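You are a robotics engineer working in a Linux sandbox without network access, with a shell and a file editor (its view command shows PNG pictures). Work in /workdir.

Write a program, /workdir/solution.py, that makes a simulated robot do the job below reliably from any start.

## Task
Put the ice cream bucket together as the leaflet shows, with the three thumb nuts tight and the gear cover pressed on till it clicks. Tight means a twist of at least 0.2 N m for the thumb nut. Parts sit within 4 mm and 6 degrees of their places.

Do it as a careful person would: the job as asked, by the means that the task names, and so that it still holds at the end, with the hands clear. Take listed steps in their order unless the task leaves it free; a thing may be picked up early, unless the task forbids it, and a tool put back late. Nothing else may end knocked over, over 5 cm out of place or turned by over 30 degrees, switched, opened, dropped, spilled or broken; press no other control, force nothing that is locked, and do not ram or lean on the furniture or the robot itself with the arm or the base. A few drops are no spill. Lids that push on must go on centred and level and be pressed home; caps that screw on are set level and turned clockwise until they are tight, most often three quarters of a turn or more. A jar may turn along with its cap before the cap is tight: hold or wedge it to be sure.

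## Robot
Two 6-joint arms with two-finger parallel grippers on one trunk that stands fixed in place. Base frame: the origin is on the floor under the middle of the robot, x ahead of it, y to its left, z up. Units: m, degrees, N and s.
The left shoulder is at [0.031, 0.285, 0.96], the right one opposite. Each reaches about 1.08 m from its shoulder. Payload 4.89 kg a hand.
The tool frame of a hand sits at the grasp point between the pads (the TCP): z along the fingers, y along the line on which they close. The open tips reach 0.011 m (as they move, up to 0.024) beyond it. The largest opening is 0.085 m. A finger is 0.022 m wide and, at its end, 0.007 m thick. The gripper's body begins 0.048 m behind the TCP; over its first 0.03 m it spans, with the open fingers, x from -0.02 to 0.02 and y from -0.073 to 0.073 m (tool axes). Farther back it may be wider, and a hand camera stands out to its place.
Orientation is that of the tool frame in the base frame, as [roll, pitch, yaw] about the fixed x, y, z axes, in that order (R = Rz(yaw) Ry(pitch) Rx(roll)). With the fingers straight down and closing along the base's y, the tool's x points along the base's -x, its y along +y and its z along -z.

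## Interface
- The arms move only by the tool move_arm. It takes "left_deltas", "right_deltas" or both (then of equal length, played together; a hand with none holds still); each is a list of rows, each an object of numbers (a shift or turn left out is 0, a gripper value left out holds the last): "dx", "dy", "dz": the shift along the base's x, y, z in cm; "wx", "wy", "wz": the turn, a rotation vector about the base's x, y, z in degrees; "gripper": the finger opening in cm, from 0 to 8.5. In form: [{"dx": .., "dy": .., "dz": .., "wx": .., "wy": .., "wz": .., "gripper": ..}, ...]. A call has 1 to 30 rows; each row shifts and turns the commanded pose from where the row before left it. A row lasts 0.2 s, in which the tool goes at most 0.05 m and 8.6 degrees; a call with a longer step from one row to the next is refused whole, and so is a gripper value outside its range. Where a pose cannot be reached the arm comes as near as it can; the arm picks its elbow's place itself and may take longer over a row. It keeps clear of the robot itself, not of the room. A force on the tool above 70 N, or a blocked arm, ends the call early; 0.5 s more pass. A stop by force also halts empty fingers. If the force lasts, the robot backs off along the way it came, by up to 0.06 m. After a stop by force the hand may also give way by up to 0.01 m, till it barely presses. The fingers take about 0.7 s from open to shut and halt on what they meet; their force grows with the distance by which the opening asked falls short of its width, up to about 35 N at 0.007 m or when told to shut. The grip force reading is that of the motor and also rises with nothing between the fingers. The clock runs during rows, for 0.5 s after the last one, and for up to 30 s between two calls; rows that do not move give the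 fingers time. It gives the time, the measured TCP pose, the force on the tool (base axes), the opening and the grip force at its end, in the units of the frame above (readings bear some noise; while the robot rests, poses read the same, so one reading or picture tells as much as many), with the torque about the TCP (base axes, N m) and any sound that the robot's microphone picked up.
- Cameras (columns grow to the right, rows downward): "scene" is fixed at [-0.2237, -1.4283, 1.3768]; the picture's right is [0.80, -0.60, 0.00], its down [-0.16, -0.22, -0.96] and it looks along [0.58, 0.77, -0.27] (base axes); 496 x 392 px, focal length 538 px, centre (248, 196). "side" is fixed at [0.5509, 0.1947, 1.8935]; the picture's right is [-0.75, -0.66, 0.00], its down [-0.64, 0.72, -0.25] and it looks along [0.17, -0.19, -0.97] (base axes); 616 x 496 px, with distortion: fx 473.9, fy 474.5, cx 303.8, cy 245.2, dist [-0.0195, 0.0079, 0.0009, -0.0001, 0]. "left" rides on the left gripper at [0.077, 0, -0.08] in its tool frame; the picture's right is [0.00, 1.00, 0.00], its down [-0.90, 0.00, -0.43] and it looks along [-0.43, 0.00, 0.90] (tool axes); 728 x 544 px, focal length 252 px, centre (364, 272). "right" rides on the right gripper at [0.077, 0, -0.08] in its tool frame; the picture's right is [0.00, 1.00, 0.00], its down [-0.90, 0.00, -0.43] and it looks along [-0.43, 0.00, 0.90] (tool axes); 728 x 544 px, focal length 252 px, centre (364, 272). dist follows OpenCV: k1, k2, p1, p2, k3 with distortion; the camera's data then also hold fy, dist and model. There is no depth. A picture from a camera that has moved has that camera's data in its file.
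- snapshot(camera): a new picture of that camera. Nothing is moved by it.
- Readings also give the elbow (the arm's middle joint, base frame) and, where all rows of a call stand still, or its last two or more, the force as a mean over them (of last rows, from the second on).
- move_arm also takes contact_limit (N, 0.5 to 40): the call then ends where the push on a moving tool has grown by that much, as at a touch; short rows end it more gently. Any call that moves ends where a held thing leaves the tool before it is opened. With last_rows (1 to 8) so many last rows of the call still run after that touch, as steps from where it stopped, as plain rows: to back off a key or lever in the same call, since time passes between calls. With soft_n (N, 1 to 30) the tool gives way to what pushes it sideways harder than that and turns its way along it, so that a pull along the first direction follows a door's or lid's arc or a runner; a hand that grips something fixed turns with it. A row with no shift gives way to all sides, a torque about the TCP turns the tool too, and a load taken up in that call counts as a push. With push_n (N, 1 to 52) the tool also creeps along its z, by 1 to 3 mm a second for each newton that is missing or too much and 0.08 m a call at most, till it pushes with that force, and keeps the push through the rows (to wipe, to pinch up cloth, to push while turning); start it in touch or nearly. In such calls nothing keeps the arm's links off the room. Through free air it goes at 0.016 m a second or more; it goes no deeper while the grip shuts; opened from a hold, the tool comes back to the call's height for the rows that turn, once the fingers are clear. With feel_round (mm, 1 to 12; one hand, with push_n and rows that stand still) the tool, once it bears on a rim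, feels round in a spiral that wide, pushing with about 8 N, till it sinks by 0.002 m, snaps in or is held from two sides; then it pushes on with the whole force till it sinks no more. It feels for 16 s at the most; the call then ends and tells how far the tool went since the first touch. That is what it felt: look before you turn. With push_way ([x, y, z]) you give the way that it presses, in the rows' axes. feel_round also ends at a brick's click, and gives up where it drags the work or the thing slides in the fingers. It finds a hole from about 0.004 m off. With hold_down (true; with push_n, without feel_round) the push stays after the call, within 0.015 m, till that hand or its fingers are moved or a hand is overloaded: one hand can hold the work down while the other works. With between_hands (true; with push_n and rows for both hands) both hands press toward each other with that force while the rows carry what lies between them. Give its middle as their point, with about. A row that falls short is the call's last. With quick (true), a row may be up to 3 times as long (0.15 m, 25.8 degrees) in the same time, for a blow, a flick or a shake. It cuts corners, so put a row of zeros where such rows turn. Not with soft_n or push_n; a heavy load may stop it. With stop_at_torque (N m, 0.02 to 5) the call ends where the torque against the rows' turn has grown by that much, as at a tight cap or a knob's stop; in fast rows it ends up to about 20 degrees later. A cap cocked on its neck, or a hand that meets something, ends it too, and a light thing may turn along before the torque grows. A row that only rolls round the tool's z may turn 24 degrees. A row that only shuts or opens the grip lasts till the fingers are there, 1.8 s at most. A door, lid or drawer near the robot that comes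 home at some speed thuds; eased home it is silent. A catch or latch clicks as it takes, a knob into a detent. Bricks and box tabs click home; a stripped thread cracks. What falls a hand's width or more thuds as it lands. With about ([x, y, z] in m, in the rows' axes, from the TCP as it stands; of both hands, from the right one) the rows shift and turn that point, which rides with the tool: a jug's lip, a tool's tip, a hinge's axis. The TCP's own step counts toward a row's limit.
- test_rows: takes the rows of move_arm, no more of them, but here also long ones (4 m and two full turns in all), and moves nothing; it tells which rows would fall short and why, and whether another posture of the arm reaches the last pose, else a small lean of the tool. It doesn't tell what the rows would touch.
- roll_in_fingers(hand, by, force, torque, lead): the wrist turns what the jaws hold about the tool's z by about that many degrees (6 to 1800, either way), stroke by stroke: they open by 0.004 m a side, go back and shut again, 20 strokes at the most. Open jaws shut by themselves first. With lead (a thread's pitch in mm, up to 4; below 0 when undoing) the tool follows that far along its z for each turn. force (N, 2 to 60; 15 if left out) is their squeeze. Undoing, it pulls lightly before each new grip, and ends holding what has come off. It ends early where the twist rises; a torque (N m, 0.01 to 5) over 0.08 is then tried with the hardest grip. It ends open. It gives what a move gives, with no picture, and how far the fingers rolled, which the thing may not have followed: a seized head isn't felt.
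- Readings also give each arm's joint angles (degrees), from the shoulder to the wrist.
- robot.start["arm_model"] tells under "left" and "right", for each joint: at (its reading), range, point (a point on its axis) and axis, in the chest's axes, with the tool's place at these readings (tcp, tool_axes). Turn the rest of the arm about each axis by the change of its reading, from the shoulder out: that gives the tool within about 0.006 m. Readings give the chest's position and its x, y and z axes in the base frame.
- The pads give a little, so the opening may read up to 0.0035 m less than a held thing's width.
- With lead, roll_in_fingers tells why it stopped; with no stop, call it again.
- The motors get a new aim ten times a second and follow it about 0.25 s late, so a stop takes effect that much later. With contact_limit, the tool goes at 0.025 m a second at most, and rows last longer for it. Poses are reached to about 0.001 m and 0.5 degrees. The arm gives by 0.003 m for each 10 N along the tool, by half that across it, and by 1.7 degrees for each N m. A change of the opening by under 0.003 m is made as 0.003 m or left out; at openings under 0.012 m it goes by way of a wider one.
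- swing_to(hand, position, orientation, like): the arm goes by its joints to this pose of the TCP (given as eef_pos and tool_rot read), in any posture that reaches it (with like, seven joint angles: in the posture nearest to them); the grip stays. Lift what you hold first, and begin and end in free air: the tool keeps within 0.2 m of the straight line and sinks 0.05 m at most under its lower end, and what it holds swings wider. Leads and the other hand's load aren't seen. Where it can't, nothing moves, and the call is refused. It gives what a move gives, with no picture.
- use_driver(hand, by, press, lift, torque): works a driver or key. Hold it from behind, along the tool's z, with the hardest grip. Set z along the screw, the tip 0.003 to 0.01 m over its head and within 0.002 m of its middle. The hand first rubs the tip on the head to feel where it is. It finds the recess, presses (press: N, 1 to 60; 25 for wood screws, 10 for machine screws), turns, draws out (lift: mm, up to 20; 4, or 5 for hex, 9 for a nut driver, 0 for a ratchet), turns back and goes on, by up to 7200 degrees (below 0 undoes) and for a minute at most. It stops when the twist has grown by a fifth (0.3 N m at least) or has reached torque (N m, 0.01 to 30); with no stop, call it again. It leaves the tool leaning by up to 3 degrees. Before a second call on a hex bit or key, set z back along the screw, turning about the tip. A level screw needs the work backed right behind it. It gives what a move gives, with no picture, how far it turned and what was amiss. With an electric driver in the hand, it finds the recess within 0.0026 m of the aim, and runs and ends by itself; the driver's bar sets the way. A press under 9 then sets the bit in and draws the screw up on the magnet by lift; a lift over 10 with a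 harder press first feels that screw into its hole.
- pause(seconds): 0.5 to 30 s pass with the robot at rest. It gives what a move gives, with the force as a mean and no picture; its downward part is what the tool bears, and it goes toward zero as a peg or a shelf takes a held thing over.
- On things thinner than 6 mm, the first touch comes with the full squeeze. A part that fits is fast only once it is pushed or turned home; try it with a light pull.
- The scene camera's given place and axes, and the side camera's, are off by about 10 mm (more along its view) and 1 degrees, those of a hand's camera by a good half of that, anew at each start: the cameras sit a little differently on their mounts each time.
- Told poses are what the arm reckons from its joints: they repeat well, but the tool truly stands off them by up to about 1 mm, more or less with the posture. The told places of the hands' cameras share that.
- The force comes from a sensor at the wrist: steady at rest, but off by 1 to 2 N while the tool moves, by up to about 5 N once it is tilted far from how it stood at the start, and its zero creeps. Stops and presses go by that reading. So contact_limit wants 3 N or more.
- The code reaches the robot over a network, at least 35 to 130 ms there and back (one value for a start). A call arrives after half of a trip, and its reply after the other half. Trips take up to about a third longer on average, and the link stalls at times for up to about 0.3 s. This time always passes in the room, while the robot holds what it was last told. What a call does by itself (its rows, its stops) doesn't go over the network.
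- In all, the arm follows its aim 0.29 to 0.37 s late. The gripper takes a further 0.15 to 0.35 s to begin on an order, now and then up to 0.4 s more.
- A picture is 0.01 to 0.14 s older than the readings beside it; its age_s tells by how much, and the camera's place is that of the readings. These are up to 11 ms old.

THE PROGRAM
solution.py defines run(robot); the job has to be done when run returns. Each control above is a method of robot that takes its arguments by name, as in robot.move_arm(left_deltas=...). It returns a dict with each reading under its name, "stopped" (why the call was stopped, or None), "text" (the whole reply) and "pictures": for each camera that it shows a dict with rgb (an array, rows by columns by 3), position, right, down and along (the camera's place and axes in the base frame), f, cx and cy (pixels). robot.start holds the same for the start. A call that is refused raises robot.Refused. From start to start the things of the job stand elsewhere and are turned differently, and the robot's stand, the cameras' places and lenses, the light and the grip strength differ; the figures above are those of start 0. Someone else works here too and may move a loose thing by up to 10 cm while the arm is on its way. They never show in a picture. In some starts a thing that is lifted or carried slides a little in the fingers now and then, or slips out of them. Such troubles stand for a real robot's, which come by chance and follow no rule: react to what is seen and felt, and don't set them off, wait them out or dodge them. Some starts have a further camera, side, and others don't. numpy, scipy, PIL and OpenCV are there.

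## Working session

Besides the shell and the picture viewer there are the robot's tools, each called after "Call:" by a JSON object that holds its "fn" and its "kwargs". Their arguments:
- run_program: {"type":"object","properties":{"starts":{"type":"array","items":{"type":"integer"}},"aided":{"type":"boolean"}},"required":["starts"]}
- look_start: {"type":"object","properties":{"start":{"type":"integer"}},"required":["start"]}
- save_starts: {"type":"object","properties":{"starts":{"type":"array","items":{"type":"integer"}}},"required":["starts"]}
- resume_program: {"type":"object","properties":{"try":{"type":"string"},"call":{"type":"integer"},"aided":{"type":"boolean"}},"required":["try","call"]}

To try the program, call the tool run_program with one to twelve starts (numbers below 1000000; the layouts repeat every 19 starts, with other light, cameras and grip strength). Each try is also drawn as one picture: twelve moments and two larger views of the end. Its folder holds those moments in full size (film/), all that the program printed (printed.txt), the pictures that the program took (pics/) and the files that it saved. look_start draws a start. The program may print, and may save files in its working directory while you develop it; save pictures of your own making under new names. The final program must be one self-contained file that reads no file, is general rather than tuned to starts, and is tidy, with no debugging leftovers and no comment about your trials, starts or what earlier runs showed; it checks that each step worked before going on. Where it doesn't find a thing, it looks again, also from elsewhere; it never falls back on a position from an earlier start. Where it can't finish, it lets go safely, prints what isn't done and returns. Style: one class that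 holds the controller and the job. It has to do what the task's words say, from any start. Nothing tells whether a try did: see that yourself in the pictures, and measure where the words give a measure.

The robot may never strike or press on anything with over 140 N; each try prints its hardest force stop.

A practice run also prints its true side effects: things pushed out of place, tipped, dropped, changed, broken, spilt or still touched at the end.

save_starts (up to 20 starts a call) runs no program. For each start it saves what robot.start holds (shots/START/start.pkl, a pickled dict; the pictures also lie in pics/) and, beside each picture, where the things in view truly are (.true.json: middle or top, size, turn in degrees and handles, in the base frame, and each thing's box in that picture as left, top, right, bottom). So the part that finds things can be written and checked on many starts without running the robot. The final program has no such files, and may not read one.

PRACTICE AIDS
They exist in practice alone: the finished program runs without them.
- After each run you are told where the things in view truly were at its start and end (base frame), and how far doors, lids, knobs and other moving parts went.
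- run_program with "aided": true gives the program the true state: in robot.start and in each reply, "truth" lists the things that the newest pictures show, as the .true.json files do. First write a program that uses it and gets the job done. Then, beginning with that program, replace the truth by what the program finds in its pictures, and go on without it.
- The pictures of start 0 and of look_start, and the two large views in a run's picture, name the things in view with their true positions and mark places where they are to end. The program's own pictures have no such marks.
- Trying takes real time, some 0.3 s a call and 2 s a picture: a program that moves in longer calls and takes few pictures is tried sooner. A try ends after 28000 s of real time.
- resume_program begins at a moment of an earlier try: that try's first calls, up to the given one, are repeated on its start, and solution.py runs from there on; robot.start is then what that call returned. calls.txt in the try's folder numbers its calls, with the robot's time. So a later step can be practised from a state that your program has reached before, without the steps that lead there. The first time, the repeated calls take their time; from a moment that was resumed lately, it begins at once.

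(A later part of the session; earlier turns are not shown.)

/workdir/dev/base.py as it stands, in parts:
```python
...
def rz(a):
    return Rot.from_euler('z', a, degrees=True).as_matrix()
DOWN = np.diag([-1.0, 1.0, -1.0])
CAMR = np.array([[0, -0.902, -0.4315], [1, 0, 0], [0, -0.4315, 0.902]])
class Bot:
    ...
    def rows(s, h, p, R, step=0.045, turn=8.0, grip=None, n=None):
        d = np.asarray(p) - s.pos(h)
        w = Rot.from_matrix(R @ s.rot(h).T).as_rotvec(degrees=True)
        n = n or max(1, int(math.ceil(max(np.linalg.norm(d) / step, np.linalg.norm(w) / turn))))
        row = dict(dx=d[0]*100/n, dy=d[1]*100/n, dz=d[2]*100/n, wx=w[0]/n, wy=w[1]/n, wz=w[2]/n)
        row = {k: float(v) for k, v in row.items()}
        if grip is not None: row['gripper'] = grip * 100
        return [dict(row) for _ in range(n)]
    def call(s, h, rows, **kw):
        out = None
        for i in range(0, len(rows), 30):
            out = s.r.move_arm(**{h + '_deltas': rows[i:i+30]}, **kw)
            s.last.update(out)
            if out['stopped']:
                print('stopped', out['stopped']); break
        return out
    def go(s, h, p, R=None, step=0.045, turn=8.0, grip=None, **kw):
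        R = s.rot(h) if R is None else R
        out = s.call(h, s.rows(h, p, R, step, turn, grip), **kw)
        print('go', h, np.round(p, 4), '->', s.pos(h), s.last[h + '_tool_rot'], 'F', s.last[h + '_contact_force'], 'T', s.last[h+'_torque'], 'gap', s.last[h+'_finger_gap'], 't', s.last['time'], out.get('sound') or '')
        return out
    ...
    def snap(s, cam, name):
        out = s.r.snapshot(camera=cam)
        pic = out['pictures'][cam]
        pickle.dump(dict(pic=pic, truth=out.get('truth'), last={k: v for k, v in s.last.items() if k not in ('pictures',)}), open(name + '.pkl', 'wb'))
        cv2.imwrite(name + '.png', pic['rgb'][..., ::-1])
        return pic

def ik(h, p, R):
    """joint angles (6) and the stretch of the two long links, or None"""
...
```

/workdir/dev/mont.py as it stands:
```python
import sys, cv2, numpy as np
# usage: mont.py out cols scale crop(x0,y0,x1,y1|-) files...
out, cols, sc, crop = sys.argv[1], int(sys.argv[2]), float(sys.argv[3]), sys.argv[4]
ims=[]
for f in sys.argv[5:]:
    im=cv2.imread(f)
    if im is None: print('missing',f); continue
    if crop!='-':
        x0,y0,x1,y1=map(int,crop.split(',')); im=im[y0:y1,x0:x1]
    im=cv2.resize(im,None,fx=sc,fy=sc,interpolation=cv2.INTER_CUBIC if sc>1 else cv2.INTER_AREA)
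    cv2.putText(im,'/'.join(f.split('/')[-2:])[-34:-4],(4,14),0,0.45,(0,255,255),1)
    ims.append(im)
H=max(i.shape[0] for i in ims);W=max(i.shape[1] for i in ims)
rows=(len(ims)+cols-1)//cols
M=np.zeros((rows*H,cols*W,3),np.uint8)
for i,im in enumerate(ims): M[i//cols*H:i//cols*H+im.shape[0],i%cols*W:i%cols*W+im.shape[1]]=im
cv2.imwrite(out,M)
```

View /workdir/pics/a.png

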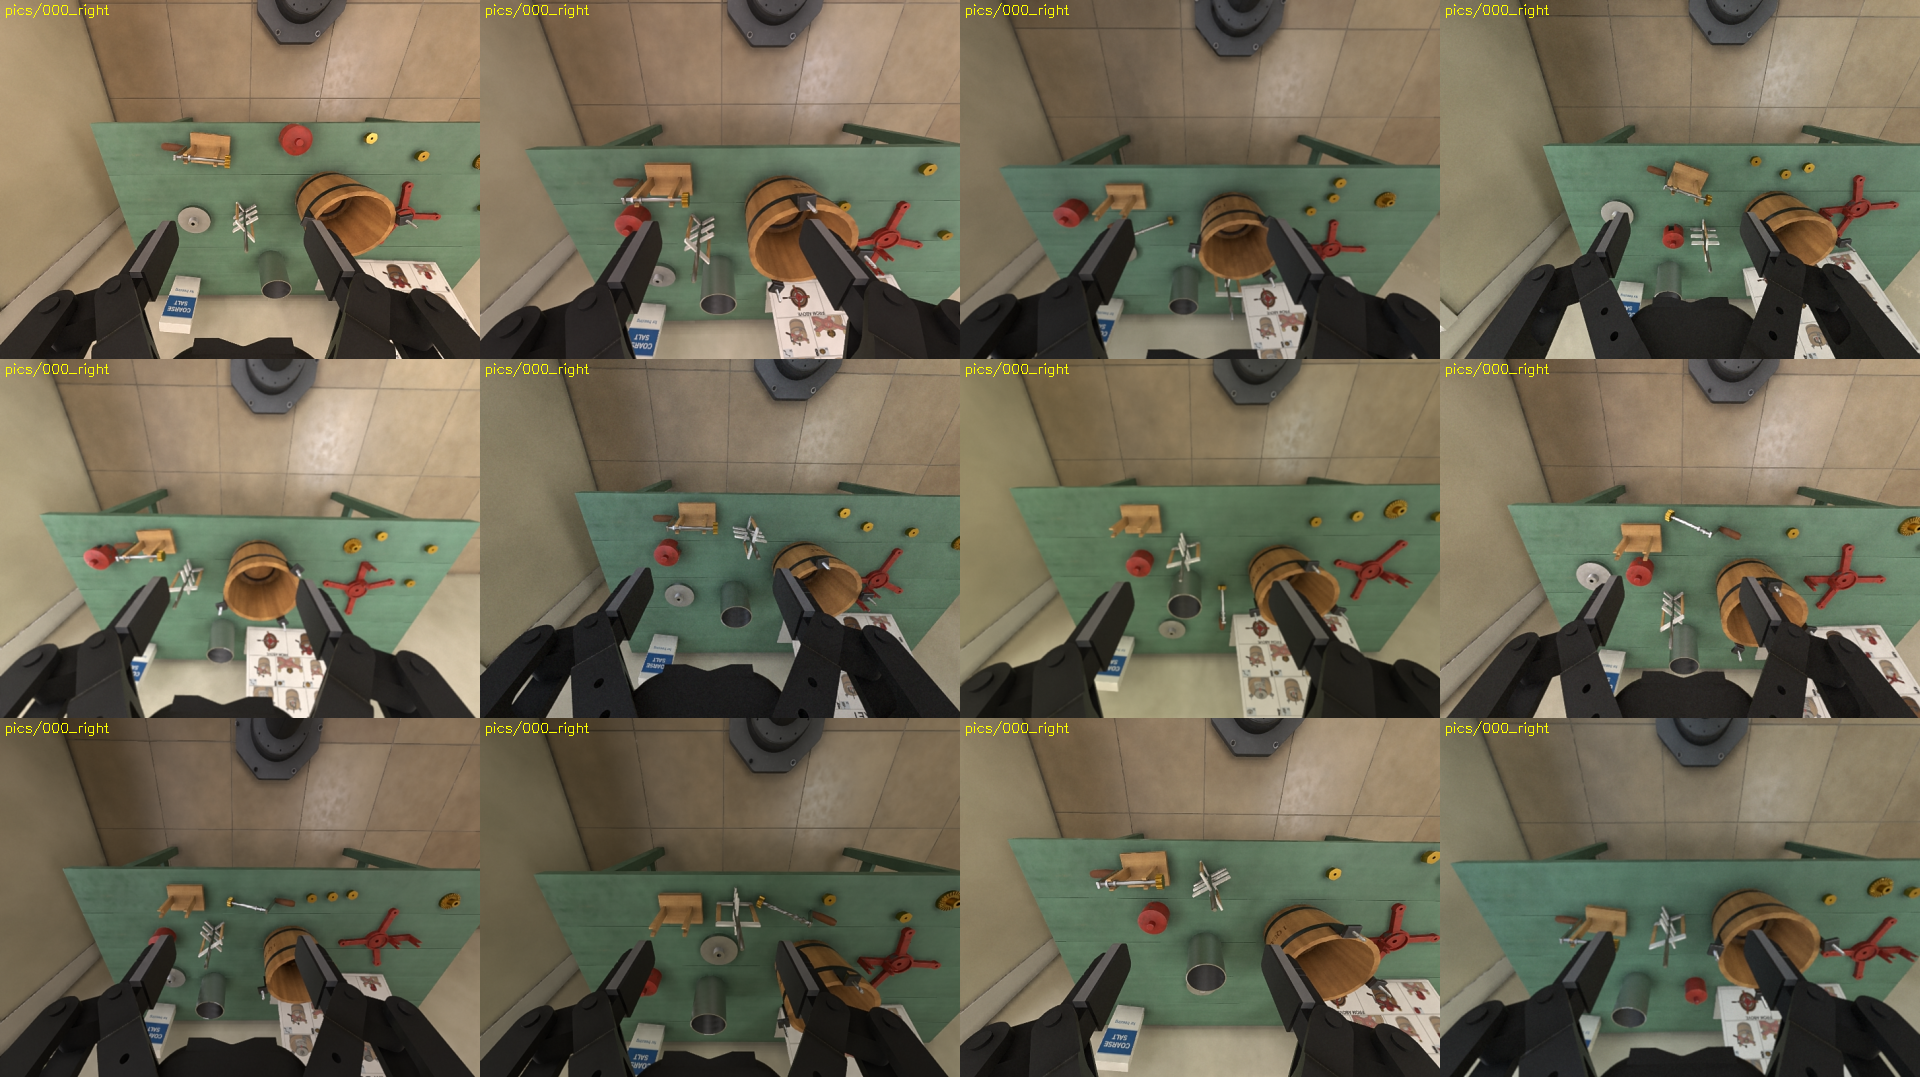

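```bash
cd /workdir && python3 - <<'EOF'
exec(open('dev/base.py').read())
import glob
np.set_printoptions(precision=2,suppress=True,linewidth=200)
for f in sorted(glob.glob('runs/003_start0/*.pkl')):
    D=pickle.load(open(f,'rb')); p=D['pic']; d=D['last']
    h=min(('left','right'),key=lambda h:np.linalg.norm(p['position']-np.array(d[h+'_eef_pos'])))
    R=Rot.from_euler('xyz',d[h+'_tool_rot'],degrees=True).as_matrix()
    C=np.c_[p['right'],p['down'],p['along']]
    print(f[-12:],h,1000*R.T@(p['position']-np.array(d[h+'_eef_pos'])),Rot.from_matrix(CAMR.T@R.T@C).as_rotvec(degrees=True),p['age_s'])
for s in range(19):
  d=pickle.load(open(f'shots/{s}/start.pkl','rb'))
  o=[]
  for h in ('left','right'):
    p=d['pictures'][h]; R=Rot.from_euler('xyz',d[h+'_tool_rot'],degrees=True).as_matrix()
    C=np.c_[p['right'],p['down'],p['along']]
    o+=[1000*R.T@(p['position']-np.array(d[h+'_eef_pos'])),Rot.from_matrix(CAMR.T@R.T@C).as_rotvec(degrees=True)]
  print(s,*o)
EOF
```

```text
/bucket0.pkl left [ 78.26  -0.52 -80.44] [ 0.07 -0.04 -0.03] 0.028
/bucket1.pkl left [ 77.84  -0.86 -80.55] [ 0.12 -0.02 -0.03] 0.032
/bucket2.pkl left [ 77.49  -0.88 -81.29] [ 0.06 -0.01  0.03] 0.021
rt0/can0.pkl right [ 76.31  -0.   -79.37] [0.1  0.01 0.01] 0.043
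0/cover0.pkl right [ 75.97   0.06 -78.54] [ 0.05 -0.01  0.04] 0.014
0/crank0.pkl right [ 76.44  -0.07 -78.57] [ 0.03 -0.02  0.08] 0.019
0/crank1.pkl right [ 76.1   0.1 -78.6] [ 0.07 -0.03 -0.05] 0.042
0/crank2.pkl right [ 76.68   0.15 -78.48] [ 0.04 -0.03  0.04] 0.03
/dasher0.pkl right [ 76.84  -0.14 -79.47] [-0.    0.09  0.04] 0.019
/dasher1.pkl right [ 76.86   0.49 -79.28] [ 0.12 -0.08 -0.03] 0.041
0/frame0.pkl left [ 78.02  -0.88 -80.09] [-0.02 -0.02  0.03] 0.037
0/frame1.pkl left [ 78.22  -0.82 -79.98] [ 0.03 -0.03  0.03] 0.033
0/frame2.pkl left [ 77.62  -0.99 -80.88] [0.16 0.03 0.05] 0.012
t0/gear0.pkl left [ 78.26  -0.76 -80.16] [ 0.06  0.04 -0.  ] 0.018
t0/gear1.pkl left [ 77.77  -0.96 -80.77] [ 0.1  -0.02 -0.03] 0.031
t0/leafa.pkl left [ 76.83  -0.81 -81.56] [-0.05 -0.03  0.02] 0.033
t0/leafb.pkl left [ 77.5   -0.65 -81.45] [ 0.01 -0.    0.01] 0.045
t0/leafc.pkl left [ 77.71  -0.45 -80.7 ] [0.08 0.04 0.  ] 0.034
rt0/lid0.pkl right [ 76.57   0.6  -78.88] [ 0.07 -0.03 -0.  ] 0.02
rt0/nut0.pkl left [ 78.02  -0.46 -80.19] [0.1  0.07 0.04] 0.03
rt0/nut1.pkl left [ 78.3   -0.8  -81.03] [ 0.08  0.02 -0.  ] 0.019
0 [ 78.3  -0.8 -80.3] [ 0.07 -0.04  0.02] [ 75.96   0.2  -79.03] [ 0.09 -0.01 -0.04]
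1 [ 78.36  -0.56 -80.44] [ 0.   -0.02  0.  ] [ 76.5   0.3 -79.2] [ 0.02 -0.02  0.01]
2 [ 77.66   1.26 -80.14] [0.04 0.06 0.04] [ 76.76  -0.6  -79.23] [ 0.05 -0.01 -0.03]
3 [ 77.7  -1.4 -80.6] [0.06 0.05 0.11] [ 76.74   0.5  -78.97] [-0.02  0.07  0.1 ]
4 [ 75.9  -0.2 -80.2] [ 0.04 -0.05 -0.05] [ 77.3   0.6 -79.2] [ 0.12 -0.03 -0.02]
5 [ 78.2   -1.64 -80.4 ] [ 0.15 -0.01 -0.01] [ 76.4   0.7 -78.8] [ 0.18 -0.05  0.02]
6 [ 77.9   1.1 -80. ] [ 0.2  -0.02  0.11] [ 76.4   -0.57 -79.3 ] [ 0.23 -0.06  0.06]
7 [ 75.8   1.  -80. ] [ 0.09 -0.02  0.04] [ 77.5   -0.34 -79.2 ] [ 0.08 -0.04  0.05]
8 [ 77.4  -1.5 -80.4] [ 0.13 -0.03 -0.09] [ 76.5   0.5 -79.3] [ 0.11  0.   -0.06]
9 [ 77.3  -1.4 -80.3] [ 0.   -0.01  0.01] [ 76.9    0.84 -79.1 ] [ 0.02 -0.02  0.04]
10 [ 77.4  -2.1 -80.5] [ 0.06 -0.01 -0.02] [ 76.9    0.94 -79.  ] [ 0.09 -0.08  0.02]
11 [ 77.3  -1.5 -80.3] [ 0.12 -0.01 -0.04] [ 76.8    0.67 -79.3 ] [ 0.06 -0.04 -0.06]
12 [ 78.2  -0.4 -80.3] [-0.01  0.05  0.02] [ 76.3   -0.33 -79.2 ] [-0.07  0.11 -0.01]
13 [ 77.7  -1.5 -80.2] [0.02 0.02 0.09] [ 76.5   0.3 -79.2] [0.06 0.06 0.03]
14 [ 78.5  -0.9 -80.1] [-0.02  0.04 -0.08] [ 76.2   0.3 -79.1] [0.03 0.01 0.  ]
15 [ 75.6   1.5 -80.4] [ 0.19 -0.    0.08] [ 77.16  -0.63 -79.03] [0.21 0.06 0.12]
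16 [ 77.7   -1.09 -80.6 ] [ 0.1  -0.08  0.1 ] [ 76.4   0.5 -79.4] [ 0.06 -0.06  0.08]
17 [ 76.1  -0.8 -80.4] [ 0.09 -0.12 -0.07] [ 77.6   0.3 -79.4] [ 0.14 -0.12 -0.06]
18 [ 75.6  -0.6 -80.2] [0.14 0.01 0.17] [ 77.6    0.06 -79.5 ] [0.18 0.05 0.12]
```

```bash
cd /workdir && cat > dev/e3.py <<'EOF'
def run(robot):
    b = Bot(robot)
    T = {}
    for t in robot.start['truth']: T.setdefault(t['name'], t)
    def at(h, name, p, yaw, tilt=0):
        R = rz(yaw) @ Rot.from_euler('y', -tilt, degrees=True).as_matrix() @ DOWN
        k = ik(h, p, R)
        if k[1] > 0.81: print('far', name); return
        b.call(h, b.rows(h, p, R) + [{}]); b.snap(h, name)
        o = robot.pause(seconds=0.5)
        print(name, b.last[h+'_eef_pos'], b.last[h+'_tool_rot'], o[h+'_eef_pos'], o[h+'_tool_rot'])
    i = 0
    for h, sg in (('left', 1), ('right', -1)):
        for p, yaw, tilt in [((0.7,0.25,1.12),0,0), ((0.75,0.15,1.0),-60,0), ((0.68,0.25,0.98),-120,0), ((0.66,0.3,0.98),-150,0), ((0.7,0.3,1.05),-60,0),((0.7,0.4,0.95),0,10), ((0.75,0.35,0.98),60,0), ((0.7,0.3,0.98),120,0), ((0.72,0.2,1.0),160,0), ((0.72,0.12,1.02),90,0), ((0.8,0.1,1.0),0,0), ((0.85,0.28,1.0),0,20)]:
            at(h, '%s%02d' % (h[0], i % 12), np.array([p[0], sg*p[1] - (0.1 if sg < 0 else 0), p[2]]), sg*yaw, tilt); i += 1
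        b.go(h, [0.5, sg*0.35, 1.08], DOWN)
EOF
cat dev/base.py dev/e3.py > solution.py
```

```text
(no output)
```

Call:
{"fn": "run_program", "kwargs": {"starts": [0,3,8], "aided": true}}

```text
start 0: the program ran to its end; ended at 95 s after 74 calls; force stops 0; side effects: none; picture: runs/004_start0/film.png
truly, at the start (base frame, m): ice cream bucket middle [0.802, -0.027, 0.827], turned -86.0 degrees; cream can middle [0.972, -0.258, 0.797], turned 86.0 degrees; dasher middle [0.814, -0.256, 0.822], turned -167.0 degrees; can lid middle [1.03, -0.455, 0.754], turned -57.0 degrees; gear frame middle [0.855, 0.244, 0.763], turned -92.0 degrees; crown gear middle [0.649, 0.295, 0.751], turned -29.0 degrees; bucket crank middle [0.663, -0.405, 0.802], turned -100.0 degrees; gear cover middle [0.787, -0.459, 0.773], turned -41.0 degrees; thumb nut middle [0.633, 0.027, 0.748], turned 9.0 degrees; thumb nut middle [0.634, 0.111, 0.748], turned 32.0 degrees; thumb nut middle [0.641, 0.426, 0.748], turned 74.0 degrees; crank rest middle [0.668, -0.374, 0.792], turned -100.0 degrees
truly, at the end (base frame, m): ice cream bucket middle [0.802, -0.027, 0.827], turned -86.0 degrees; cream can middle [0.972, -0.258, 0.797], turned 86.0 degrees; dasher middle [0.814, -0.256, 0.822], turned -167.0 degrees; can lid middle [1.03, -0.455, 0.754], turned -57.0 degrees; gear frame middle [0.855, 0.244, 0.763], turned -92.0 degrees; crown gear middle [0.649, 0.295, 0.751], turned -29.0 degrees; bucket crank middle [0.663, -0.405, 0.802], turned -100.0 degrees; gear cover middle [0.787, -0.459, 0.773], turned -41.0 degrees; thumb nut middle [0.633, 0.027, 0.748], turned 9.0 degrees; thumb nut middle [0.634, 0.111, 0.748], turned 32.0 degrees; thumb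 nut middle [0.641, 0.426, 0.748], turned 74.0 degrees; crank rest middle [0.668, -0.374, 0.792], turned -100.0 degrees
 [180.0, 0.0, -180.0]
l01 [0.7499, 0.1486, 1.0004] [-179.9, 0.0, 119.9] [0.7498, 0.1488, 1.0005] [-179.9, 0.0, 119.9]
l02 [0.68, 0.2508, 0.9803] [179.8, 0.1, 60.1] [0.68, 0.2505, 0.9803] [180.0, -0.1, 60.2]
l03 [0.6606, 0.2999, 0.9798] [-180.0, 0.1, 29.9] [0.6605, 0.2999, 0.9797] [-179.9, 0.1, 29.9]
l04 [0.6997, 0.2995, 1.0509] [-180.0, 0.0, 120.0] [0.6997, 0.2995, 1.0509] [180.0, 0.0, 119.9]
l05 [0.6999, 0.4012, 0.9501] [-179.5, 9.9, -179.8] [0.6999, 0.401, 0.9501] [-179.5, 9.8, -179.9]
l06 [0.7506, 0.349, 0.9792] [179.7, 0.1, -120.1] [0.7506, 0.3491, 0.9793] [179.7, 0.1, -120.1]
l07 [0.7004, 0.3004, 0.98] [-179.9, 0.0, -60.2] [0.7005, 0.3005, 0.98] [-179.9, 0.0, -60.3]
l08 [0.7196, 0.2002, 0.9998] [180.0, -0.3, -19.9] [0.7197, 0.2004, 0.9998] [180.0, -0.4, -19.9]
l09 [0.7198, 0.1205, 1.0196] [180.0, 0.0, -90.0] [0.7198, 0.1205, 1.0196] [180.0, 0.0, -89.9]
l10 [0.8004, 0.0998, 1.0005] [-179.9, 0.3, 179.8] [0.8003, 0.0999, 1.0006] [-179.9, 0.3, 179.9]
l11 [0.8494, 0.2801, 1.0001] [-179.9, 19.9, -179.9] [0.8495, 0.2802, 1.0001] [180.0, 19.9, -179.9]
go left [0.5  0.35 1.08] -> [0.5004 0.3505 1.0805] [179.9, 0.1, 180.0] F [0.0, -0.8, 0.0] T [0.11, 0.01, 0.0] gap 0.0851 t 47.2 
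r00 [0.6999, -0.3504, 1.1193] [180.0, 0.0, 180.0] [0.6997, -0.3502, 1.1195] [180.0, 0.1, 180.0]
r01 [0.7507, -0.25, 1.0006] [180.0, 0.1, -119.9] [0.7506, -0.2501, 1.0009] [180.0, 0.1, -119.9]
r02 [0.68, -0.3504, 0.9806] [-179.8, -0.1, -59.9] [0.68, -0.3502, 0.9806] [-179.9, -0.1, -59.9]
r03 [0.6597, -0.3997, 0.9795] [179.9, -0.1, -30.2] [0.6596, -0.3996, 0.9794] [179.9, -0.1, -30.3]
r04 [0.7006, -0.3997, 1.0499] [180.0, -0.1, -119.9] [0.7007, -0.3998, 1.0499] [180.0, -0.1, -119.8]
r05 [0.6998, -0.4999, 0.9501] [179.7, 10.1, 180.0] [0.6998, -0.4998, 0.9503] [179.7, 10.1, -179.9]
r06 [0.7507, -0.4499, 0.9795] [-179.9, -0.2, 120.0] [0.7507, -0.45, 0.9797] [-179.9, -0.1, 120.1]
r07 [0.7001, -0.4003, 0.9809] [-180.0, 0.1, 60.1] [0.7002, -0.4004, 0.9808] [180.0, 0.1, 60.2]
r08 [0.7201, -0.3001, 0.9994] [-179.7, 0.1, 19.7] [0.7201, -0.3005, 0.9994] [-179.7, 0.1, 19.8]
r09 [0.7198, -0.2197, 1.0205] [179.9, 0.1, 90.3] [0.7199, -0.2198, 1.0204] [179.9, 0.1, 90.3]
r10 [0.8004, -0.2013, 1.0002] [-180.0, -0.3, 179.8] [0.8003, -0.2013, 1.0003] [-180.0, -0.3, 179.7]
r11 [0.8493, -0.3797, 1.0001] [179.9, 20.4, -179.8] [0.8493, -0.3797, 1.0001] [179.9, 20.4, -179.8]
go right [ 0.5  -0.35  1.08] -> [ 0.4998 -0.3497  1.0801] [-180.0, 0.2, 179.9] F [0.1, 0.0, 0.4] T [0.01, 0.03, -0.01] gap 0.0851 t 94.8

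start 3: the program ran to its end; ended at 92 s after 74 calls; force stops 0; side effects: none; picture: runs/004_start3/film.png
truly, at the start (base frame, m): ice cream bucket middle [0.77, -0.097, 0.827], turned -28.0 degrees; cream can middle [1.056, -0.253, 0.797], turned 118.0 degrees; dasher middle [1.026, -0.104, 0.822], turned -92.0 degrees; can lid middle [0.923, -0.47, 0.754], turned 105.0 degrees; gear frame middle [0.915, 0.258, 0.763], turned -93.0 degrees; crown gear middle [0.718, 0.353, 0.751], turned -148.0 degrees; bucket crank middle [0.792, -0.38, 0.766], turned -88.0 degrees; gear cover middle [0.75, -0.577, 0.773], turned -42.0 degrees; thumb nut middle [0.752, 0.136, 0.748], turned 81.0 degrees; thumb nut middle [0.706, 0.189, 0.748], turned 17.0 degrees; thumb nut middle [0.657, 0.19, 0.748], turned -172.0 degrees; crank rest middle [0.703, -0.411, 0.792], turned -90.0 degrees
truly, at the end (base frame, m): ice cream bucket middle [0.77, -0.097, 0.827], turned -28.0 degrees; cream can middle [1.056, -0.253, 0.797], turned 118.0 degrees; dasher middle [1.026, -0.104, 0.822], turned -92.0 degrees; can lid middle [0.923, -0.47, 0.754], turned 105.0 degrees; gear frame middle [0.915, 0.258, 0.763], turned -93.0 degrees; crown gear middle [0.718, 0.353, 0.751], turned -148.0 degrees; bucket crank middle [0.792, -0.38, 0.766], turned -88.0 degrees; gear cover middle [0.75, -0.577, 0.773], turned -42.0 degrees; thumb nut middle [0.752, 0.136, 0.748], turned 81.0 degrees; thumb nut middle [0.706, 0.189, 0.748], turned 17.0 degrees; thumb nut middle [0.657, 0.19, 0.748], turned -172.0 degrees; crank rest middle [0.703, -0.411, 0.792], turned -90.0 degrees
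80.0]
l01 [0.7501, 0.1502, 1.0] [-180.0, 0.2, 120.1] [0.75, 0.1504, 1.0] [-180.0, 0.2, 120.2]
l02 [0.68, 0.2506, 0.9801] [180.0, -0.2, 59.8] [0.6801, 0.2506, 0.9802] [180.0, -0.2, 59.9]
l03 [0.6605, 0.2994, 0.9803] [-179.7, 0.0, 30.0] [0.6605, 0.2992, 0.9802] [-179.7, 0.0, 30.1]
l04 [0.7001, 0.2995, 1.0497] [179.6, -0.1, 120.3] [0.7, 0.2994, 1.0496] [179.6, -0.1, 120.2]
l05 [0.7002, 0.4009, 0.9495] [-179.8, 10.0, 179.9] [0.7002, 0.4007, 0.9497] [-179.9, 10.0, 179.8]
l06 [0.7488, 0.3491, 0.9798] [179.9, 0.0, -120.0] [0.7492, 0.3492, 0.98] [179.9, 0.1, -120.1]
l07 [0.7006, 0.3002, 0.9801] [-179.8, 0.2, -60.1] [0.7006, 0.3003, 0.98] [-179.8, 0.2, -60.1]
l08 [0.7195, 0.2006, 0.9994] [179.6, 0.1, -20.3] [0.7195, 0.2008, 0.9995] [179.6, 0.0, -20.3]
l09 [0.7208, 0.1192, 1.0204] [180.0, -0.1, -89.8] [0.7208, 0.1192, 1.0205] [-179.9, -0.1, -89.7]
l10 [0.7995, 0.0996, 1.0003] [-179.9, -0.2, 179.9] [0.7995, 0.0997, 1.0004] [-179.9, -0.2, 180.0]
l11 [0.8503, 0.2809, 0.9995] [-179.9, 20.2, -179.7] [0.8504, 0.2807, 0.9996] [-180.0, 20.2, -179.7]
go left [0.5  0.35 1.08] -> [0.5002 0.3498 1.0792] [-179.9, 0.4, 179.9] F [-0.4, -0.3, -0.1] T [0.08, -0.05, -0.01] gap 0.0852 t 45.7 
r00 [0.6997, -0.3501, 1.1192] [179.9, -0.1, -180.0] [0.6996, -0.3499, 1.1193] [179.9, -0.1, -180.0]
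r01 [0.7502, -0.2496, 1.0002] [180.0, 0.4, -119.8] [0.7502, -0.2498, 1.0004] [-180.0, 0.4, -119.9]
r02 [0.6796, -0.3495, 0.9804] [-179.7, -0.2, -60.5] [0.6797, -0.3493, 0.9803] [-179.8, -0.2, -60.5]
r03 [0.6601, -0.4003, 0.9802] [-180.0, 0.2, -29.9] [0.6602, -0.4001, 0.9801] [-180.0, 0.2, -29.9]
r04 [0.6998, -0.3999, 1.0497] [179.9, -0.2, -119.8] [0.6998, -0.3999, 1.0497] [179.9, -0.2, -119.8]
r05 [0.6994, -0.5001, 0.9493] [179.8, 9.8, 179.7] [0.6995, -0.4999, 0.9494] [179.8, 9.8, 179.7]
r06 [0.7499, -0.4494, 0.9801] [-179.9, 0.1, 120.0] [0.7499, -0.4494, 0.9802] [-179.9, 0.1, 120.1]
r07 [0.7002, -0.3996, 0.9798] [179.9, 0.4, 60.2] [0.7003, -0.3996, 0.9797] [179.9, 0.4, 60.2]
r08 [0.7203, -0.2995, 1.0002] [-180.0, -0.1, 19.8] [0.7203, -0.2996, 1.0003] [-180.0, -0.1, 19.9]
r09 [0.7206, -0.2207, 1.0201] [-179.9, 0.0, 90.2] [0.7206, -0.2209, 1.0202] [-179.9, 0.0, 90.1]
r10 [0.7996, -0.2009, 1.0001] [-180.0, -0.4, 179.8] [0.7997, -0.2008, 1.0001] [-180.0, -0.4, 179.7]
r11 [0.8496, -0.3801, 1.0] [179.9, 20.2, -179.9] [0.8496, -0.3797, 0.9999] [179.9, 20.2, -179.9]
go right [ 0.5  -0.35  1.08] -> [ 0.5001 -0.3491  1.0797] [-179.9, 0.6, -179.8] F [0.0, 0.9, -0.5] T [-0.14, 0.01, -0.01] gap 0.0852 t 91.8

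start 8: the program ran to its end; ended at 98 s after 74 calls; force stops 0; side effects: none; picture: runs/004_start8/film.png
truly, at the start (base frame, m): ice cream bucket middle [0.859, -0.045, 0.827], turned -101.0 degrees; cream can middle [1.098, -0.243, 0.797], turned -156.0 degrees; dasher middle [0.927, -0.28, 0.822], turned 131.0 degrees; can lid middle [0.835, -0.518, 0.754], turned -4.0 degrees; gear frame middle [0.839, 0.247, 0.763], turned -89.0 degrees; crown gear middle [0.664, 0.349, 0.751], turned 89.0 degrees; bucket crank middle [0.661, -0.199, 0.766], turned 75.0 degrees; gear cover middle [0.803, -0.372, 0.773], turned -103.0 degrees; thumb nut middle [0.683, 0.038, 0.748], turned 1.0 degrees; thumb nut middle [0.722, 0.485, 0.748], turned -106.0 degrees; thumb nut middle [0.721, 0.427, 0.748], turned -22.0 degrees; crank rest middle [0.703, -0.361, 0.792], turned -90.0 degrees
truly, at the end (base frame, m): ice cream bucket middle [0.859, -0.045, 0.827], turned -101.0 degrees; cream can middle [1.098, -0.243, 0.797], turned -156.0 degrees; dasher middle [0.927, -0.28, 0.822], turned 131.0 degrees; can lid middle [0.835, -0.518, 0.754], turned -4.0 degrees; gear frame middle [0.839, 0.247, 0.763], turned -89.0 degrees; crown gear middle [0.664, 0.349, 0.751], turned 89.0 degrees; bucket crank middle [0.661, -0.199, 0.766], turned 75.0 degrees; gear cover middle [0.803, -0.372, 0.773], turned -103.0 degrees; thumb nut middle [0.683, 0.038, 0.748], turned 1.0 degrees; thumb nut middle [0.722, 0.485, 0.748], turned -106.0 degrees; thumb nut middle [0.721, 0.427, 0.748], turned -22.0 degrees; crank rest middle [0.703, -0.361, 0.792], turned -90.0 degrees
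.0] [0.7, 0.25, 1.1202] [180.0, 0.0, 180.0]
l01 [0.7496, 0.1498, 1.0003] [-180.0, 0.1, 120.0] [0.7496, 0.1497, 1.0002] [180.0, 0.1, 120.1]
l02 [0.68, 0.25, 0.9798] [179.9, 0.0, 60.3] [0.68, 0.2498, 0.9798] [179.9, 0.0, 60.3]
l03 [0.6601, 0.2999, 0.9803] [180.0, -0.3, 29.9] [0.6601, 0.2999, 0.9803] [-179.9, -0.3, 29.9]
l04 [0.6994, 0.2996, 1.0496] [180.0, 0.2, 119.9] [0.6994, 0.2996, 1.0496] [180.0, 0.2, 119.9]
l05 [0.7002, 0.4005, 0.95] [-179.7, 9.8, 179.9] [0.7003, 0.4006, 0.9499] [-179.7, 9.8, 179.8]
l06 [0.75, 0.3504, 0.9805] [179.8, 0.2, -119.8] [0.75, 0.3506, 0.9804] [179.8, 0.2, -119.8]
l07 [0.6997, 0.2998, 0.9795] [-179.9, 0.2, -60.4] [0.6998, 0.2998, 0.9794] [-179.9, 0.2, -60.4]
l08 [0.7198, 0.1998, 0.9998] [-180.0, 0.1, -19.8] [0.7198, 0.2, 1.0] [-180.0, 0.1, -19.8]
l09 [0.7201, 0.12, 1.0191] [-179.9, -0.2, -90.0] [0.7201, 0.1201, 1.0192] [-179.9, -0.2, -90.0]
l10 [0.8, 0.0996, 1.0005] [-179.9, -0.2, -179.9] [0.8, 0.0997, 1.0007] [-179.9, -0.1, -179.9]
l11 [0.8503, 0.2801, 0.9998] [180.0, 20.2, -180.0] [0.8504, 0.2799, 1.0001] [179.9, 20.2, -180.0]
go left [0.5  0.35 1.08] -> [0.5003 0.35   1.08  ] [180.0, 0.3, 179.8] F [0.2, 0.4, 0.5] T [-0.06, 0.05, -0.02] gap 0.0853 t 49.0 
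r00 [0.6998, -0.3503, 1.1198] [179.9, 0.0, 180.0] [0.6998, -0.3501, 1.1198] [-180.0, 0.0, 180.0]
r01 [0.7505, -0.25, 1.0] [180.0, -0.2, -120.0] [0.7506, -0.2499, 1.0002] [-179.9, -0.2, -120.1]
r02 [0.6801, -0.3503, 0.9805] [-179.8, 0.3, -60.2] [0.6802, -0.3501, 0.9804] [-179.9, 0.3, -60.3]
r03 [0.6605, -0.4, 0.9801] [179.9, 0.1, -29.8] [0.6605, -0.3999, 0.98] [179.9, 0.1, -29.8]
r04 [0.6996, -0.3998, 1.0491] [180.0, 0.0, -120.2] [0.6996, -0.3998, 1.0492] [-180.0, 0.0, -120.1]
r05 [0.6996, -0.4997, 0.9505] [179.9, 9.7, -179.9] [0.6998, -0.4996, 0.9507] [179.9, 9.7, -179.9]
r06 [0.7503, -0.4502, 0.9795] [-179.8, 0.1, 120.1] [0.7503, -0.4502, 0.9797] [-179.8, 0.1, 120.1]
r07 [0.6999, -0.3995, 0.9811] [179.9, 0.2, 60.2] [0.7, -0.3996, 0.9811] [179.9, 0.2, 60.2]
r08 [0.7199, -0.2999, 1.0001] [-179.9, 0.0, 19.7] [0.7199, -0.3001, 1.0003] [-179.9, 0.0, 19.8]
r09 [0.7202, -0.2198, 1.0192] [179.6, 0.0, 90.1] [0.7202, -0.22, 1.0193] [179.6, 0.0, 90.1]
r10 [0.8003, -0.2008, 1.0001] [-179.9, -0.3, 179.8] [0.8003, -0.2009, 1.0002] [-179.9, -0.3, 179.7]
r11 [0.8504, -0.3803, 1.0008] [-179.8, 20.3, -179.9] [0.8504, -0.38, 1.0006] [-179.8, 20.3, -179.9]
go right [ 0.5  -0.35  1.08] -> [ 0.4997 -0.3493  1.0796] [-180.0, 0.1, -179.9] F [0.2, 0.0, -0.4] T [0.0, 0.05, -0.01] gap 0.0853 t 98.0
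```

```bash
cd /workdir; ls runs; cat runs/004*/printed.txt
```

```text
002_start0
003_start0
004_start0
004_start3
004_start8
l00 [0.6997, 0.2505, 1.1201] [180.0, 0.0, -180.0] [0.6994, 0.2503, 1.1202] [180.0, 0.0, -180.0]
l01 [0.7499, 0.1486, 1.0004] [-179.9, 0.0, 119.9] [0.7498, 0.1488, 1.0005] [-179.9, 0.0, 119.9]
l02 [0.68, 0.2508, 0.9803] [179.8, 0.1, 60.1] [0.68, 0.2505, 0.9803] [180.0, -0.1, 60.2]
l03 [0.6606, 0.2999, 0.9798] [-180.0, 0.1, 29.9] [0.6605, 0.2999, 0.9797] [-179.9, 0.1, 29.9]
l04 [0.6997, 0.2995, 1.0509] [-180.0, 0.0, 120.0] [0.6997, 0.2995, 1.0509] [180.0, 0.0, 119.9]
l05 [0.6999, 0.4012, 0.9501] [-179.5, 9.9, -179.8] [0.6999, 0.401, 0.9501] [-179.5, 9.8, -179.9]
l06 [0.7506, 0.349, 0.9792] [179.7, 0.1, -120.1] [0.7506, 0.3491, 0.9793] [179.7, 0.1, -120.1]
l07 [0.7004, 0.3004, 0.98] [-179.9, 0.0, -60.2] [0.7005, 0.3005, 0.98] [-179.9, 0.0, -60.3]
l08 [0.7196, 0.2002, 0.9998] [180.0, -0.3, -19.9] [0.7197, 0.2004, 0.9998] [180.0, -0.4, -19.9]
l09 [0.7198, 0.1205, 1.0196] [180.0, 0.0, -90.0] [0.7198, 0.1205, 1.0196] [180.0, 0.0, -89.9]
l10 [0.8004, 0.0998, 1.0005] [-179.9, 0.3, 179.8] [0.8003, 0.0999, 1.0006] [-179.9, 0.3, 179.9]
l11 [0.8494, 0.2801, 1.0001] [-179.9, 19.9, -179.9] [0.8495, 0.2802, 1.0001] [180.0, 19.9, -179.9]
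go left [0.5  0.35 1.08] -> [0.5004 0.3505 1.0805] [179.9, 0.1, 180.0] F [0.0, -0.8, 0.0] T [0.11, 0.01, 0.0] gap 0.0851 t 47.2 
r00 [0.6999, -0.3504, 1.1193] [180.0, 0.0, 180.0] [0.6997, -0.3502, 1.1195] [180.0, 0.1, 180.0]
r01 [0.7507, -0.25, 1.0006] [180.0, 0.1, -119.9] [0.7506, -0.2501, 1.0009] [180.0, 0.1, -119.9]
r02 [0.68, -0.3504, 0.9806] [-179.8, -0.1, -59.9] [0.68, -0.3502, 0.9806] [-179.9, -0.1, -59.9]
r03 [0.6597, -0.3997, 0.9795] [179.9, -0.1, -30.2] [0.6596, -0.3996, 0.9794] [179.9, -0.1, -30.3]
r04 [0.7006, -0.3997, 1.0499] [180.0, -0.1, -119.9] [0.7007, -0.3998, 1.0499] [180.0, -0.1, -119.8]
r05 [0.6998, -0.4999, 0.9501] [179.7, 10.1, 180.0] [0.6998, -0.4998, 0.9503] [179.7, 10.1, -179.9]
r06 [0.7507, -0.4499, 0.9795] [-179.9, -0.2, 120.0] [0.7507, -0.45, 0.9797] [-179.9, -0.1, 120.1]
r07 [0.7001, -0.4003, 0.9809] [-180.0, 0.1, 60.1] [0.7002, -0.4004, 0.9808] [180.0, 0.1, 60.2]
r08 [0.7201, -0.3001, 0.9994] [-179.7, 0.1, 19.7] [0.7201, -0.3005, 0.9994] [-179.7, 0.1, 19.8]
r09 [0.7198, -0.2197, 1.0205] [179.9, 0.1, 90.3] [0.7199, -0.2198, 1.0204] [179.9, 0.1, 90.3]
r10 [0.8004, -0.2013, 1.0002] [-180.0, -0.3, 179.8] [0.8003, -0.2013, 1.0003] [-180.0, -0.3, 179.7]
r11 [0.8493, -0.3797, 1.0001] [179.9, 20.4, -179.8] [0.8493, -0.3797, 1.0001] [179.9, 20.4, -179.8]
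go right [ 0.5  -0.35  1.08] -> [ 0.4998 -0.3497  1.0801] [-180.0, 0.2, 179.9] F [0.1, 0.0, 0.4] T [0.01, 0.03, -0.01] gap 0.0851 t 94.8 
l00 [0.6997, 0.2495, 1.1199] [179.9, -0.1, 180.0] [0.6996, 0.2497, 1.12] [180.0, 0.0, 180.0]
l01 [0.7501, 0.1502, 1.0] [-180.0, 0.2, 120.1] [0.75, 0.1504, 1.0] [-180.0, 0.2, 120.2]
l02 [0.68, 0.2506, 0.9801] [180.0, -0.2, 59.8] [0.6801, 0.2506, 0.9802] [180.0, -0.2, 59.9]
l03 [0.6605, 0.2994, 0.9803] [-179.7, 0.0, 30.0] [0.6605, 0.2992, 0.9802] [-179.7, 0.0, 30.1]
l04 [0.7001, 0.2995, 1.0497] [179.6, -0.1, 120.3] [0.7, 0.2994, 1.0496] [179.6, -0.1, 120.2]
l05 [0.7002, 0.4009, 0.9495] [-179.8, 10.0, 179.9] [0.7002, 0.4007, 0.9497] [-179.9, 10.0, 179.8]
l06 [0.7488, 0.3491, 0.9798] [179.9, 0.0, -120.0] [0.7492, 0.3492, 0.98] [179.9, 0.1, -120.1]
l07 [0.7006, 0.3002, 0.9801] [-179.8, 0.2, -60.1] [0.7006, 0.3003, 0.98] [-179.8, 0.2, -60.1]
l08 [0.7195, 0.2006, 0.9994] [179.6, 0.1, -20.3] [0.7195, 0.2008, 0.9995] [179.6, 0.0, -20.3]
l09 [0.7208, 0.1192, 1.0204] [180.0, -0.1, -89.8] [0.7208, 0.1192, 1.0205] [-179.9, -0.1, -89.7]
l10 [0.7995, 0.0996, 1.0003] [-179.9, -0.2, 179.9] [0.7995, 0.0997, 1.0004] [-179.9, -0.2, 180.0]
l11 [0.8503, 0.2809, 0.9995] [-179.9, 20.2, -179.7] [0.8504, 0.2807, 0.9996] [-180.0, 20.2, -179.7]
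go left [0.5  0.35 1.08] -> [0.5002 0.3498 1.0792] [-179.9, 0.4, 179.9] F [-0.4, -0.3, -0.1] T [0.08, -0.05, -0.01] gap 0.0852 t 45.7 
r00 [0.6997, -0.3501, 1.1192] [179.9, -0.1, -180.0] [0.6996, -0.3499, 1.1193] [179.9, -0.1, -180.0]
r01 [0.7502, -0.2496, 1.0002] [180.0, 0.4, -119.8] [0.7502, -0.2498, 1.0004] [-180.0, 0.4, -119.9]
r02 [0.6796, -0.3495, 0.9804] [-179.7, -0.2, -60.5] [0.6797, -0.3493, 0.9803] [-179.8, -0.2, -60.5]
r03 [0.6601, -0.4003, 0.9802] [-180.0, 0.2, -29.9] [0.6602, -0.4001, 0.9801] [-180.0, 0.2, -29.9]
r04 [0.6998, -0.3999, 1.0497] [179.9, -0.2, -119.8] [0.6998, -0.3999, 1.0497] [179.9, -0.2, -119.8]
r05 [0.6994, -0.5001, 0.9493] [179.8, 9.8, 179.7] [0.6995, -0.4999, 0.9494] [179.8, 9.8, 179.7]
r06 [0.7499, -0.4494, 0.9801] [-179.9, 0.1, 120.0] [0.7499, -0.4494, 0.9802] [-179.9, 0.1, 120.1]
r07 [0.7002, -0.3996, 0.9798] [179.9, 0.4, 60.2] [0.7003, -0.3996, 0.9797] [179.9, 0.4, 60.2]
r08 [0.7203, -0.2995, 1.0002] [-180.0, -0.1, 19.8] [0.7203, -0.2996, 1.0003] [-180.0, -0.1, 19.9]
r09 [0.7206, -0.2207, 1.0201] [-179.9, 0.0, 90.2] [0.7206, -0.2209, 1.0202] [-179.9, 0.0, 90.1]
r10 [0.7996, -0.2009, 1.0001] [-180.0, -0.4, 179.8] [0.7997, -0.2008, 1.0001] [-180.0, -0.4, 179.7]
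r11 [0.8496, -0.3801, 1.0] [179.9, 20.2, -179.9] [0.8496, -0.3797, 0.9999] [179.9, 20.2, -179.9]
go right [ 0.5  -0.35  1.08] -> [ 0.5001 -0.3491  1.0797] [-179.9, 0.6, -179.8] F [0.0, 0.9, -0.5] T [-0.14, 0.01, -0.01] gap 0.0852 t 91.8 
l00 [0.7001, 0.25, 1.1202] [180.0, 0.0, 180.0] [0.7, 0.25, 1.1202] [180.0, 0.0, 180.0]
l01 [0.7496, 0.1498, 1.0003] [-180.0, 0.1, 120.0] [0.7496, 0.1497, 1.0002] [180.0, 0.1, 120.1]
l02 [0.68, 0.25, 0.9798] [179.9, 0.0, 60.3] [0.68, 0.2498, 0.9798] [179.9, 0.0, 60.3]
l03 [0.6601, 0.2999, 0.9803] [180.0, -0.3, 29.9] [0.6601, 0.2999, 0.9803] [-179.9, -0.3, 29.9]
l04 [0.6994, 0.2996, 1.0496] [180.0, 0.2, 119.9] [0.6994, 0.2996, 1.0496] [180.0, 0.2, 119.9]
l05 [0.7002, 0.4005, 0.95] [-179.7, 9.8, 179.9] [0.7003, 0.4006, 0.9499] [-179.7, 9.8, 179.8]
l06 [0.75, 0.3504, 0.9805] [179.8, 0.2, -119.8] [0.75, 0.3506, 0.9804] [179.8, 0.2, -119.8]
l07 [0.6997, 0.2998, 0.9795] [-179.9, 0.2, -60.4] [0.6998, 0.2998, 0.9794] [-179.9, 0.2, -60.4]
l08 [0.7198, 0.1998, 0.9998] [-180.0, 0.1, -19.8] [0.7198, 0.2, 1.0] [-180.0, 0.1, -19.8]
l09 [0.7201, 0.12, 1.0191] [-179.9, -0.2, -90.0] [0.7201, 0.1201, 1.0192] [-179.9, -0.2, -90.0]
l10 [0.8, 0.0996, 1.0005] [-179.9, -0.2, -179.9] [0.8, 0.0997, 1.0007] [-179.9, -0.1, -179.9]
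l11 [0.8503, 0.2801, 0.9998] [180.0, 20.2, -180.0] [0.8504, 0.2799, 1.0001] [179.9, 20.2, -180.0]
go left [0.5  0.35 1.08] -> [0.5003 0.35   1.08  ] [180.0, 0.3, 179.8] F [0.2, 0.4, 0.5] T [-0.06, 0.05, -0.02] gap 0.0853 t 49.0 
r00 [0.6998, -0.3503, 1.1198] [179.9, 0.0, 180.0] [0.6998, -0.3501, 1.1198] [-180.0, 0.0, 180.0]
r01 [0.7505, -0.25, 1.0] [180.0, -0.2, -120.0] [0.7506, -0.2499, 1.0002] [-179.9, -0.2, -120.1]
r02 [0.6801, -0.3503, 0.9805] [-179.8, 0.3, -60.2] [0.6802, -0.3501, 0.9804] [-179.9, 0.3, -60.3]
r03 [0.6605, -0.4, 0.9801] [179.9, 0.1, -29.8] [0.6605, -0.3999, 0.98] [179.9, 0.1, -29.8]
r04 [0.6996, -0.3998, 1.0491] [180.0, 0.0, -120.2] [0.6996, -0.3998, 1.0492] [-180.0, 0.0, -120.1]
r05 [0.6996, -0.4997, 0.9505] [179.9, 9.7, -179.9] [0.6998, -0.4996, 0.9507] [179.9, 9.7, -179.9]
r06 [0.7503, -0.4502, 0.9795] [-179.8, 0.1, 120.1] [0.7503, -0.4502, 0.9797] [-179.8, 0.1, 120.1]
r07 [0.6999, -0.3995, 0.9811] [179.9, 0.2, 60.2] [0.7, -0.3996, 0.9811] [179.9, 0.2, 60.2]
r08 [0.7199, -0.2999, 1.0001] [-179.9, 0.0, 19.7] [0.7199, -0.3001, 1.0003] [-179.9, 0.0, 19.8]
r09 [0.7202, -0.2198, 1.0192] [179.6, 0.0, 90.1] [0.7202, -0.22, 1.0193] [179.6, 0.0, 90.1]
r10 [0.8003, -0.2008, 1.0001] [-179.9, -0.3, 179.8] [0.8003, -0.2009, 1.0002] [-179.9, -0.3, 179.7]
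r11 [0.8504, -0.3803, 1.0008] [-179.8, 20.3, -179.9] [0.8504, -0.38, 1.0006] [-179.8, 20.3, -179.9]
go right [ 0.5  -0.35  1.08] -> [ 0.4997 -0.3493  1.0796] [-180.0, 0.1, -179.9] F [0.2, 0.0, -0.4] T [0.0, 0.05, -0.01] gap 0.0853 t 98.0 
```

```bash
cd /workdir; python3 dev/mont.py pics/a.png 3 0.87 - runs/004_start3/r0{1,2,5,6}.png runs/004_start8/r0{1,2,8,9}.png runs/004_start8/l09.png
```

```text
(no output)
```

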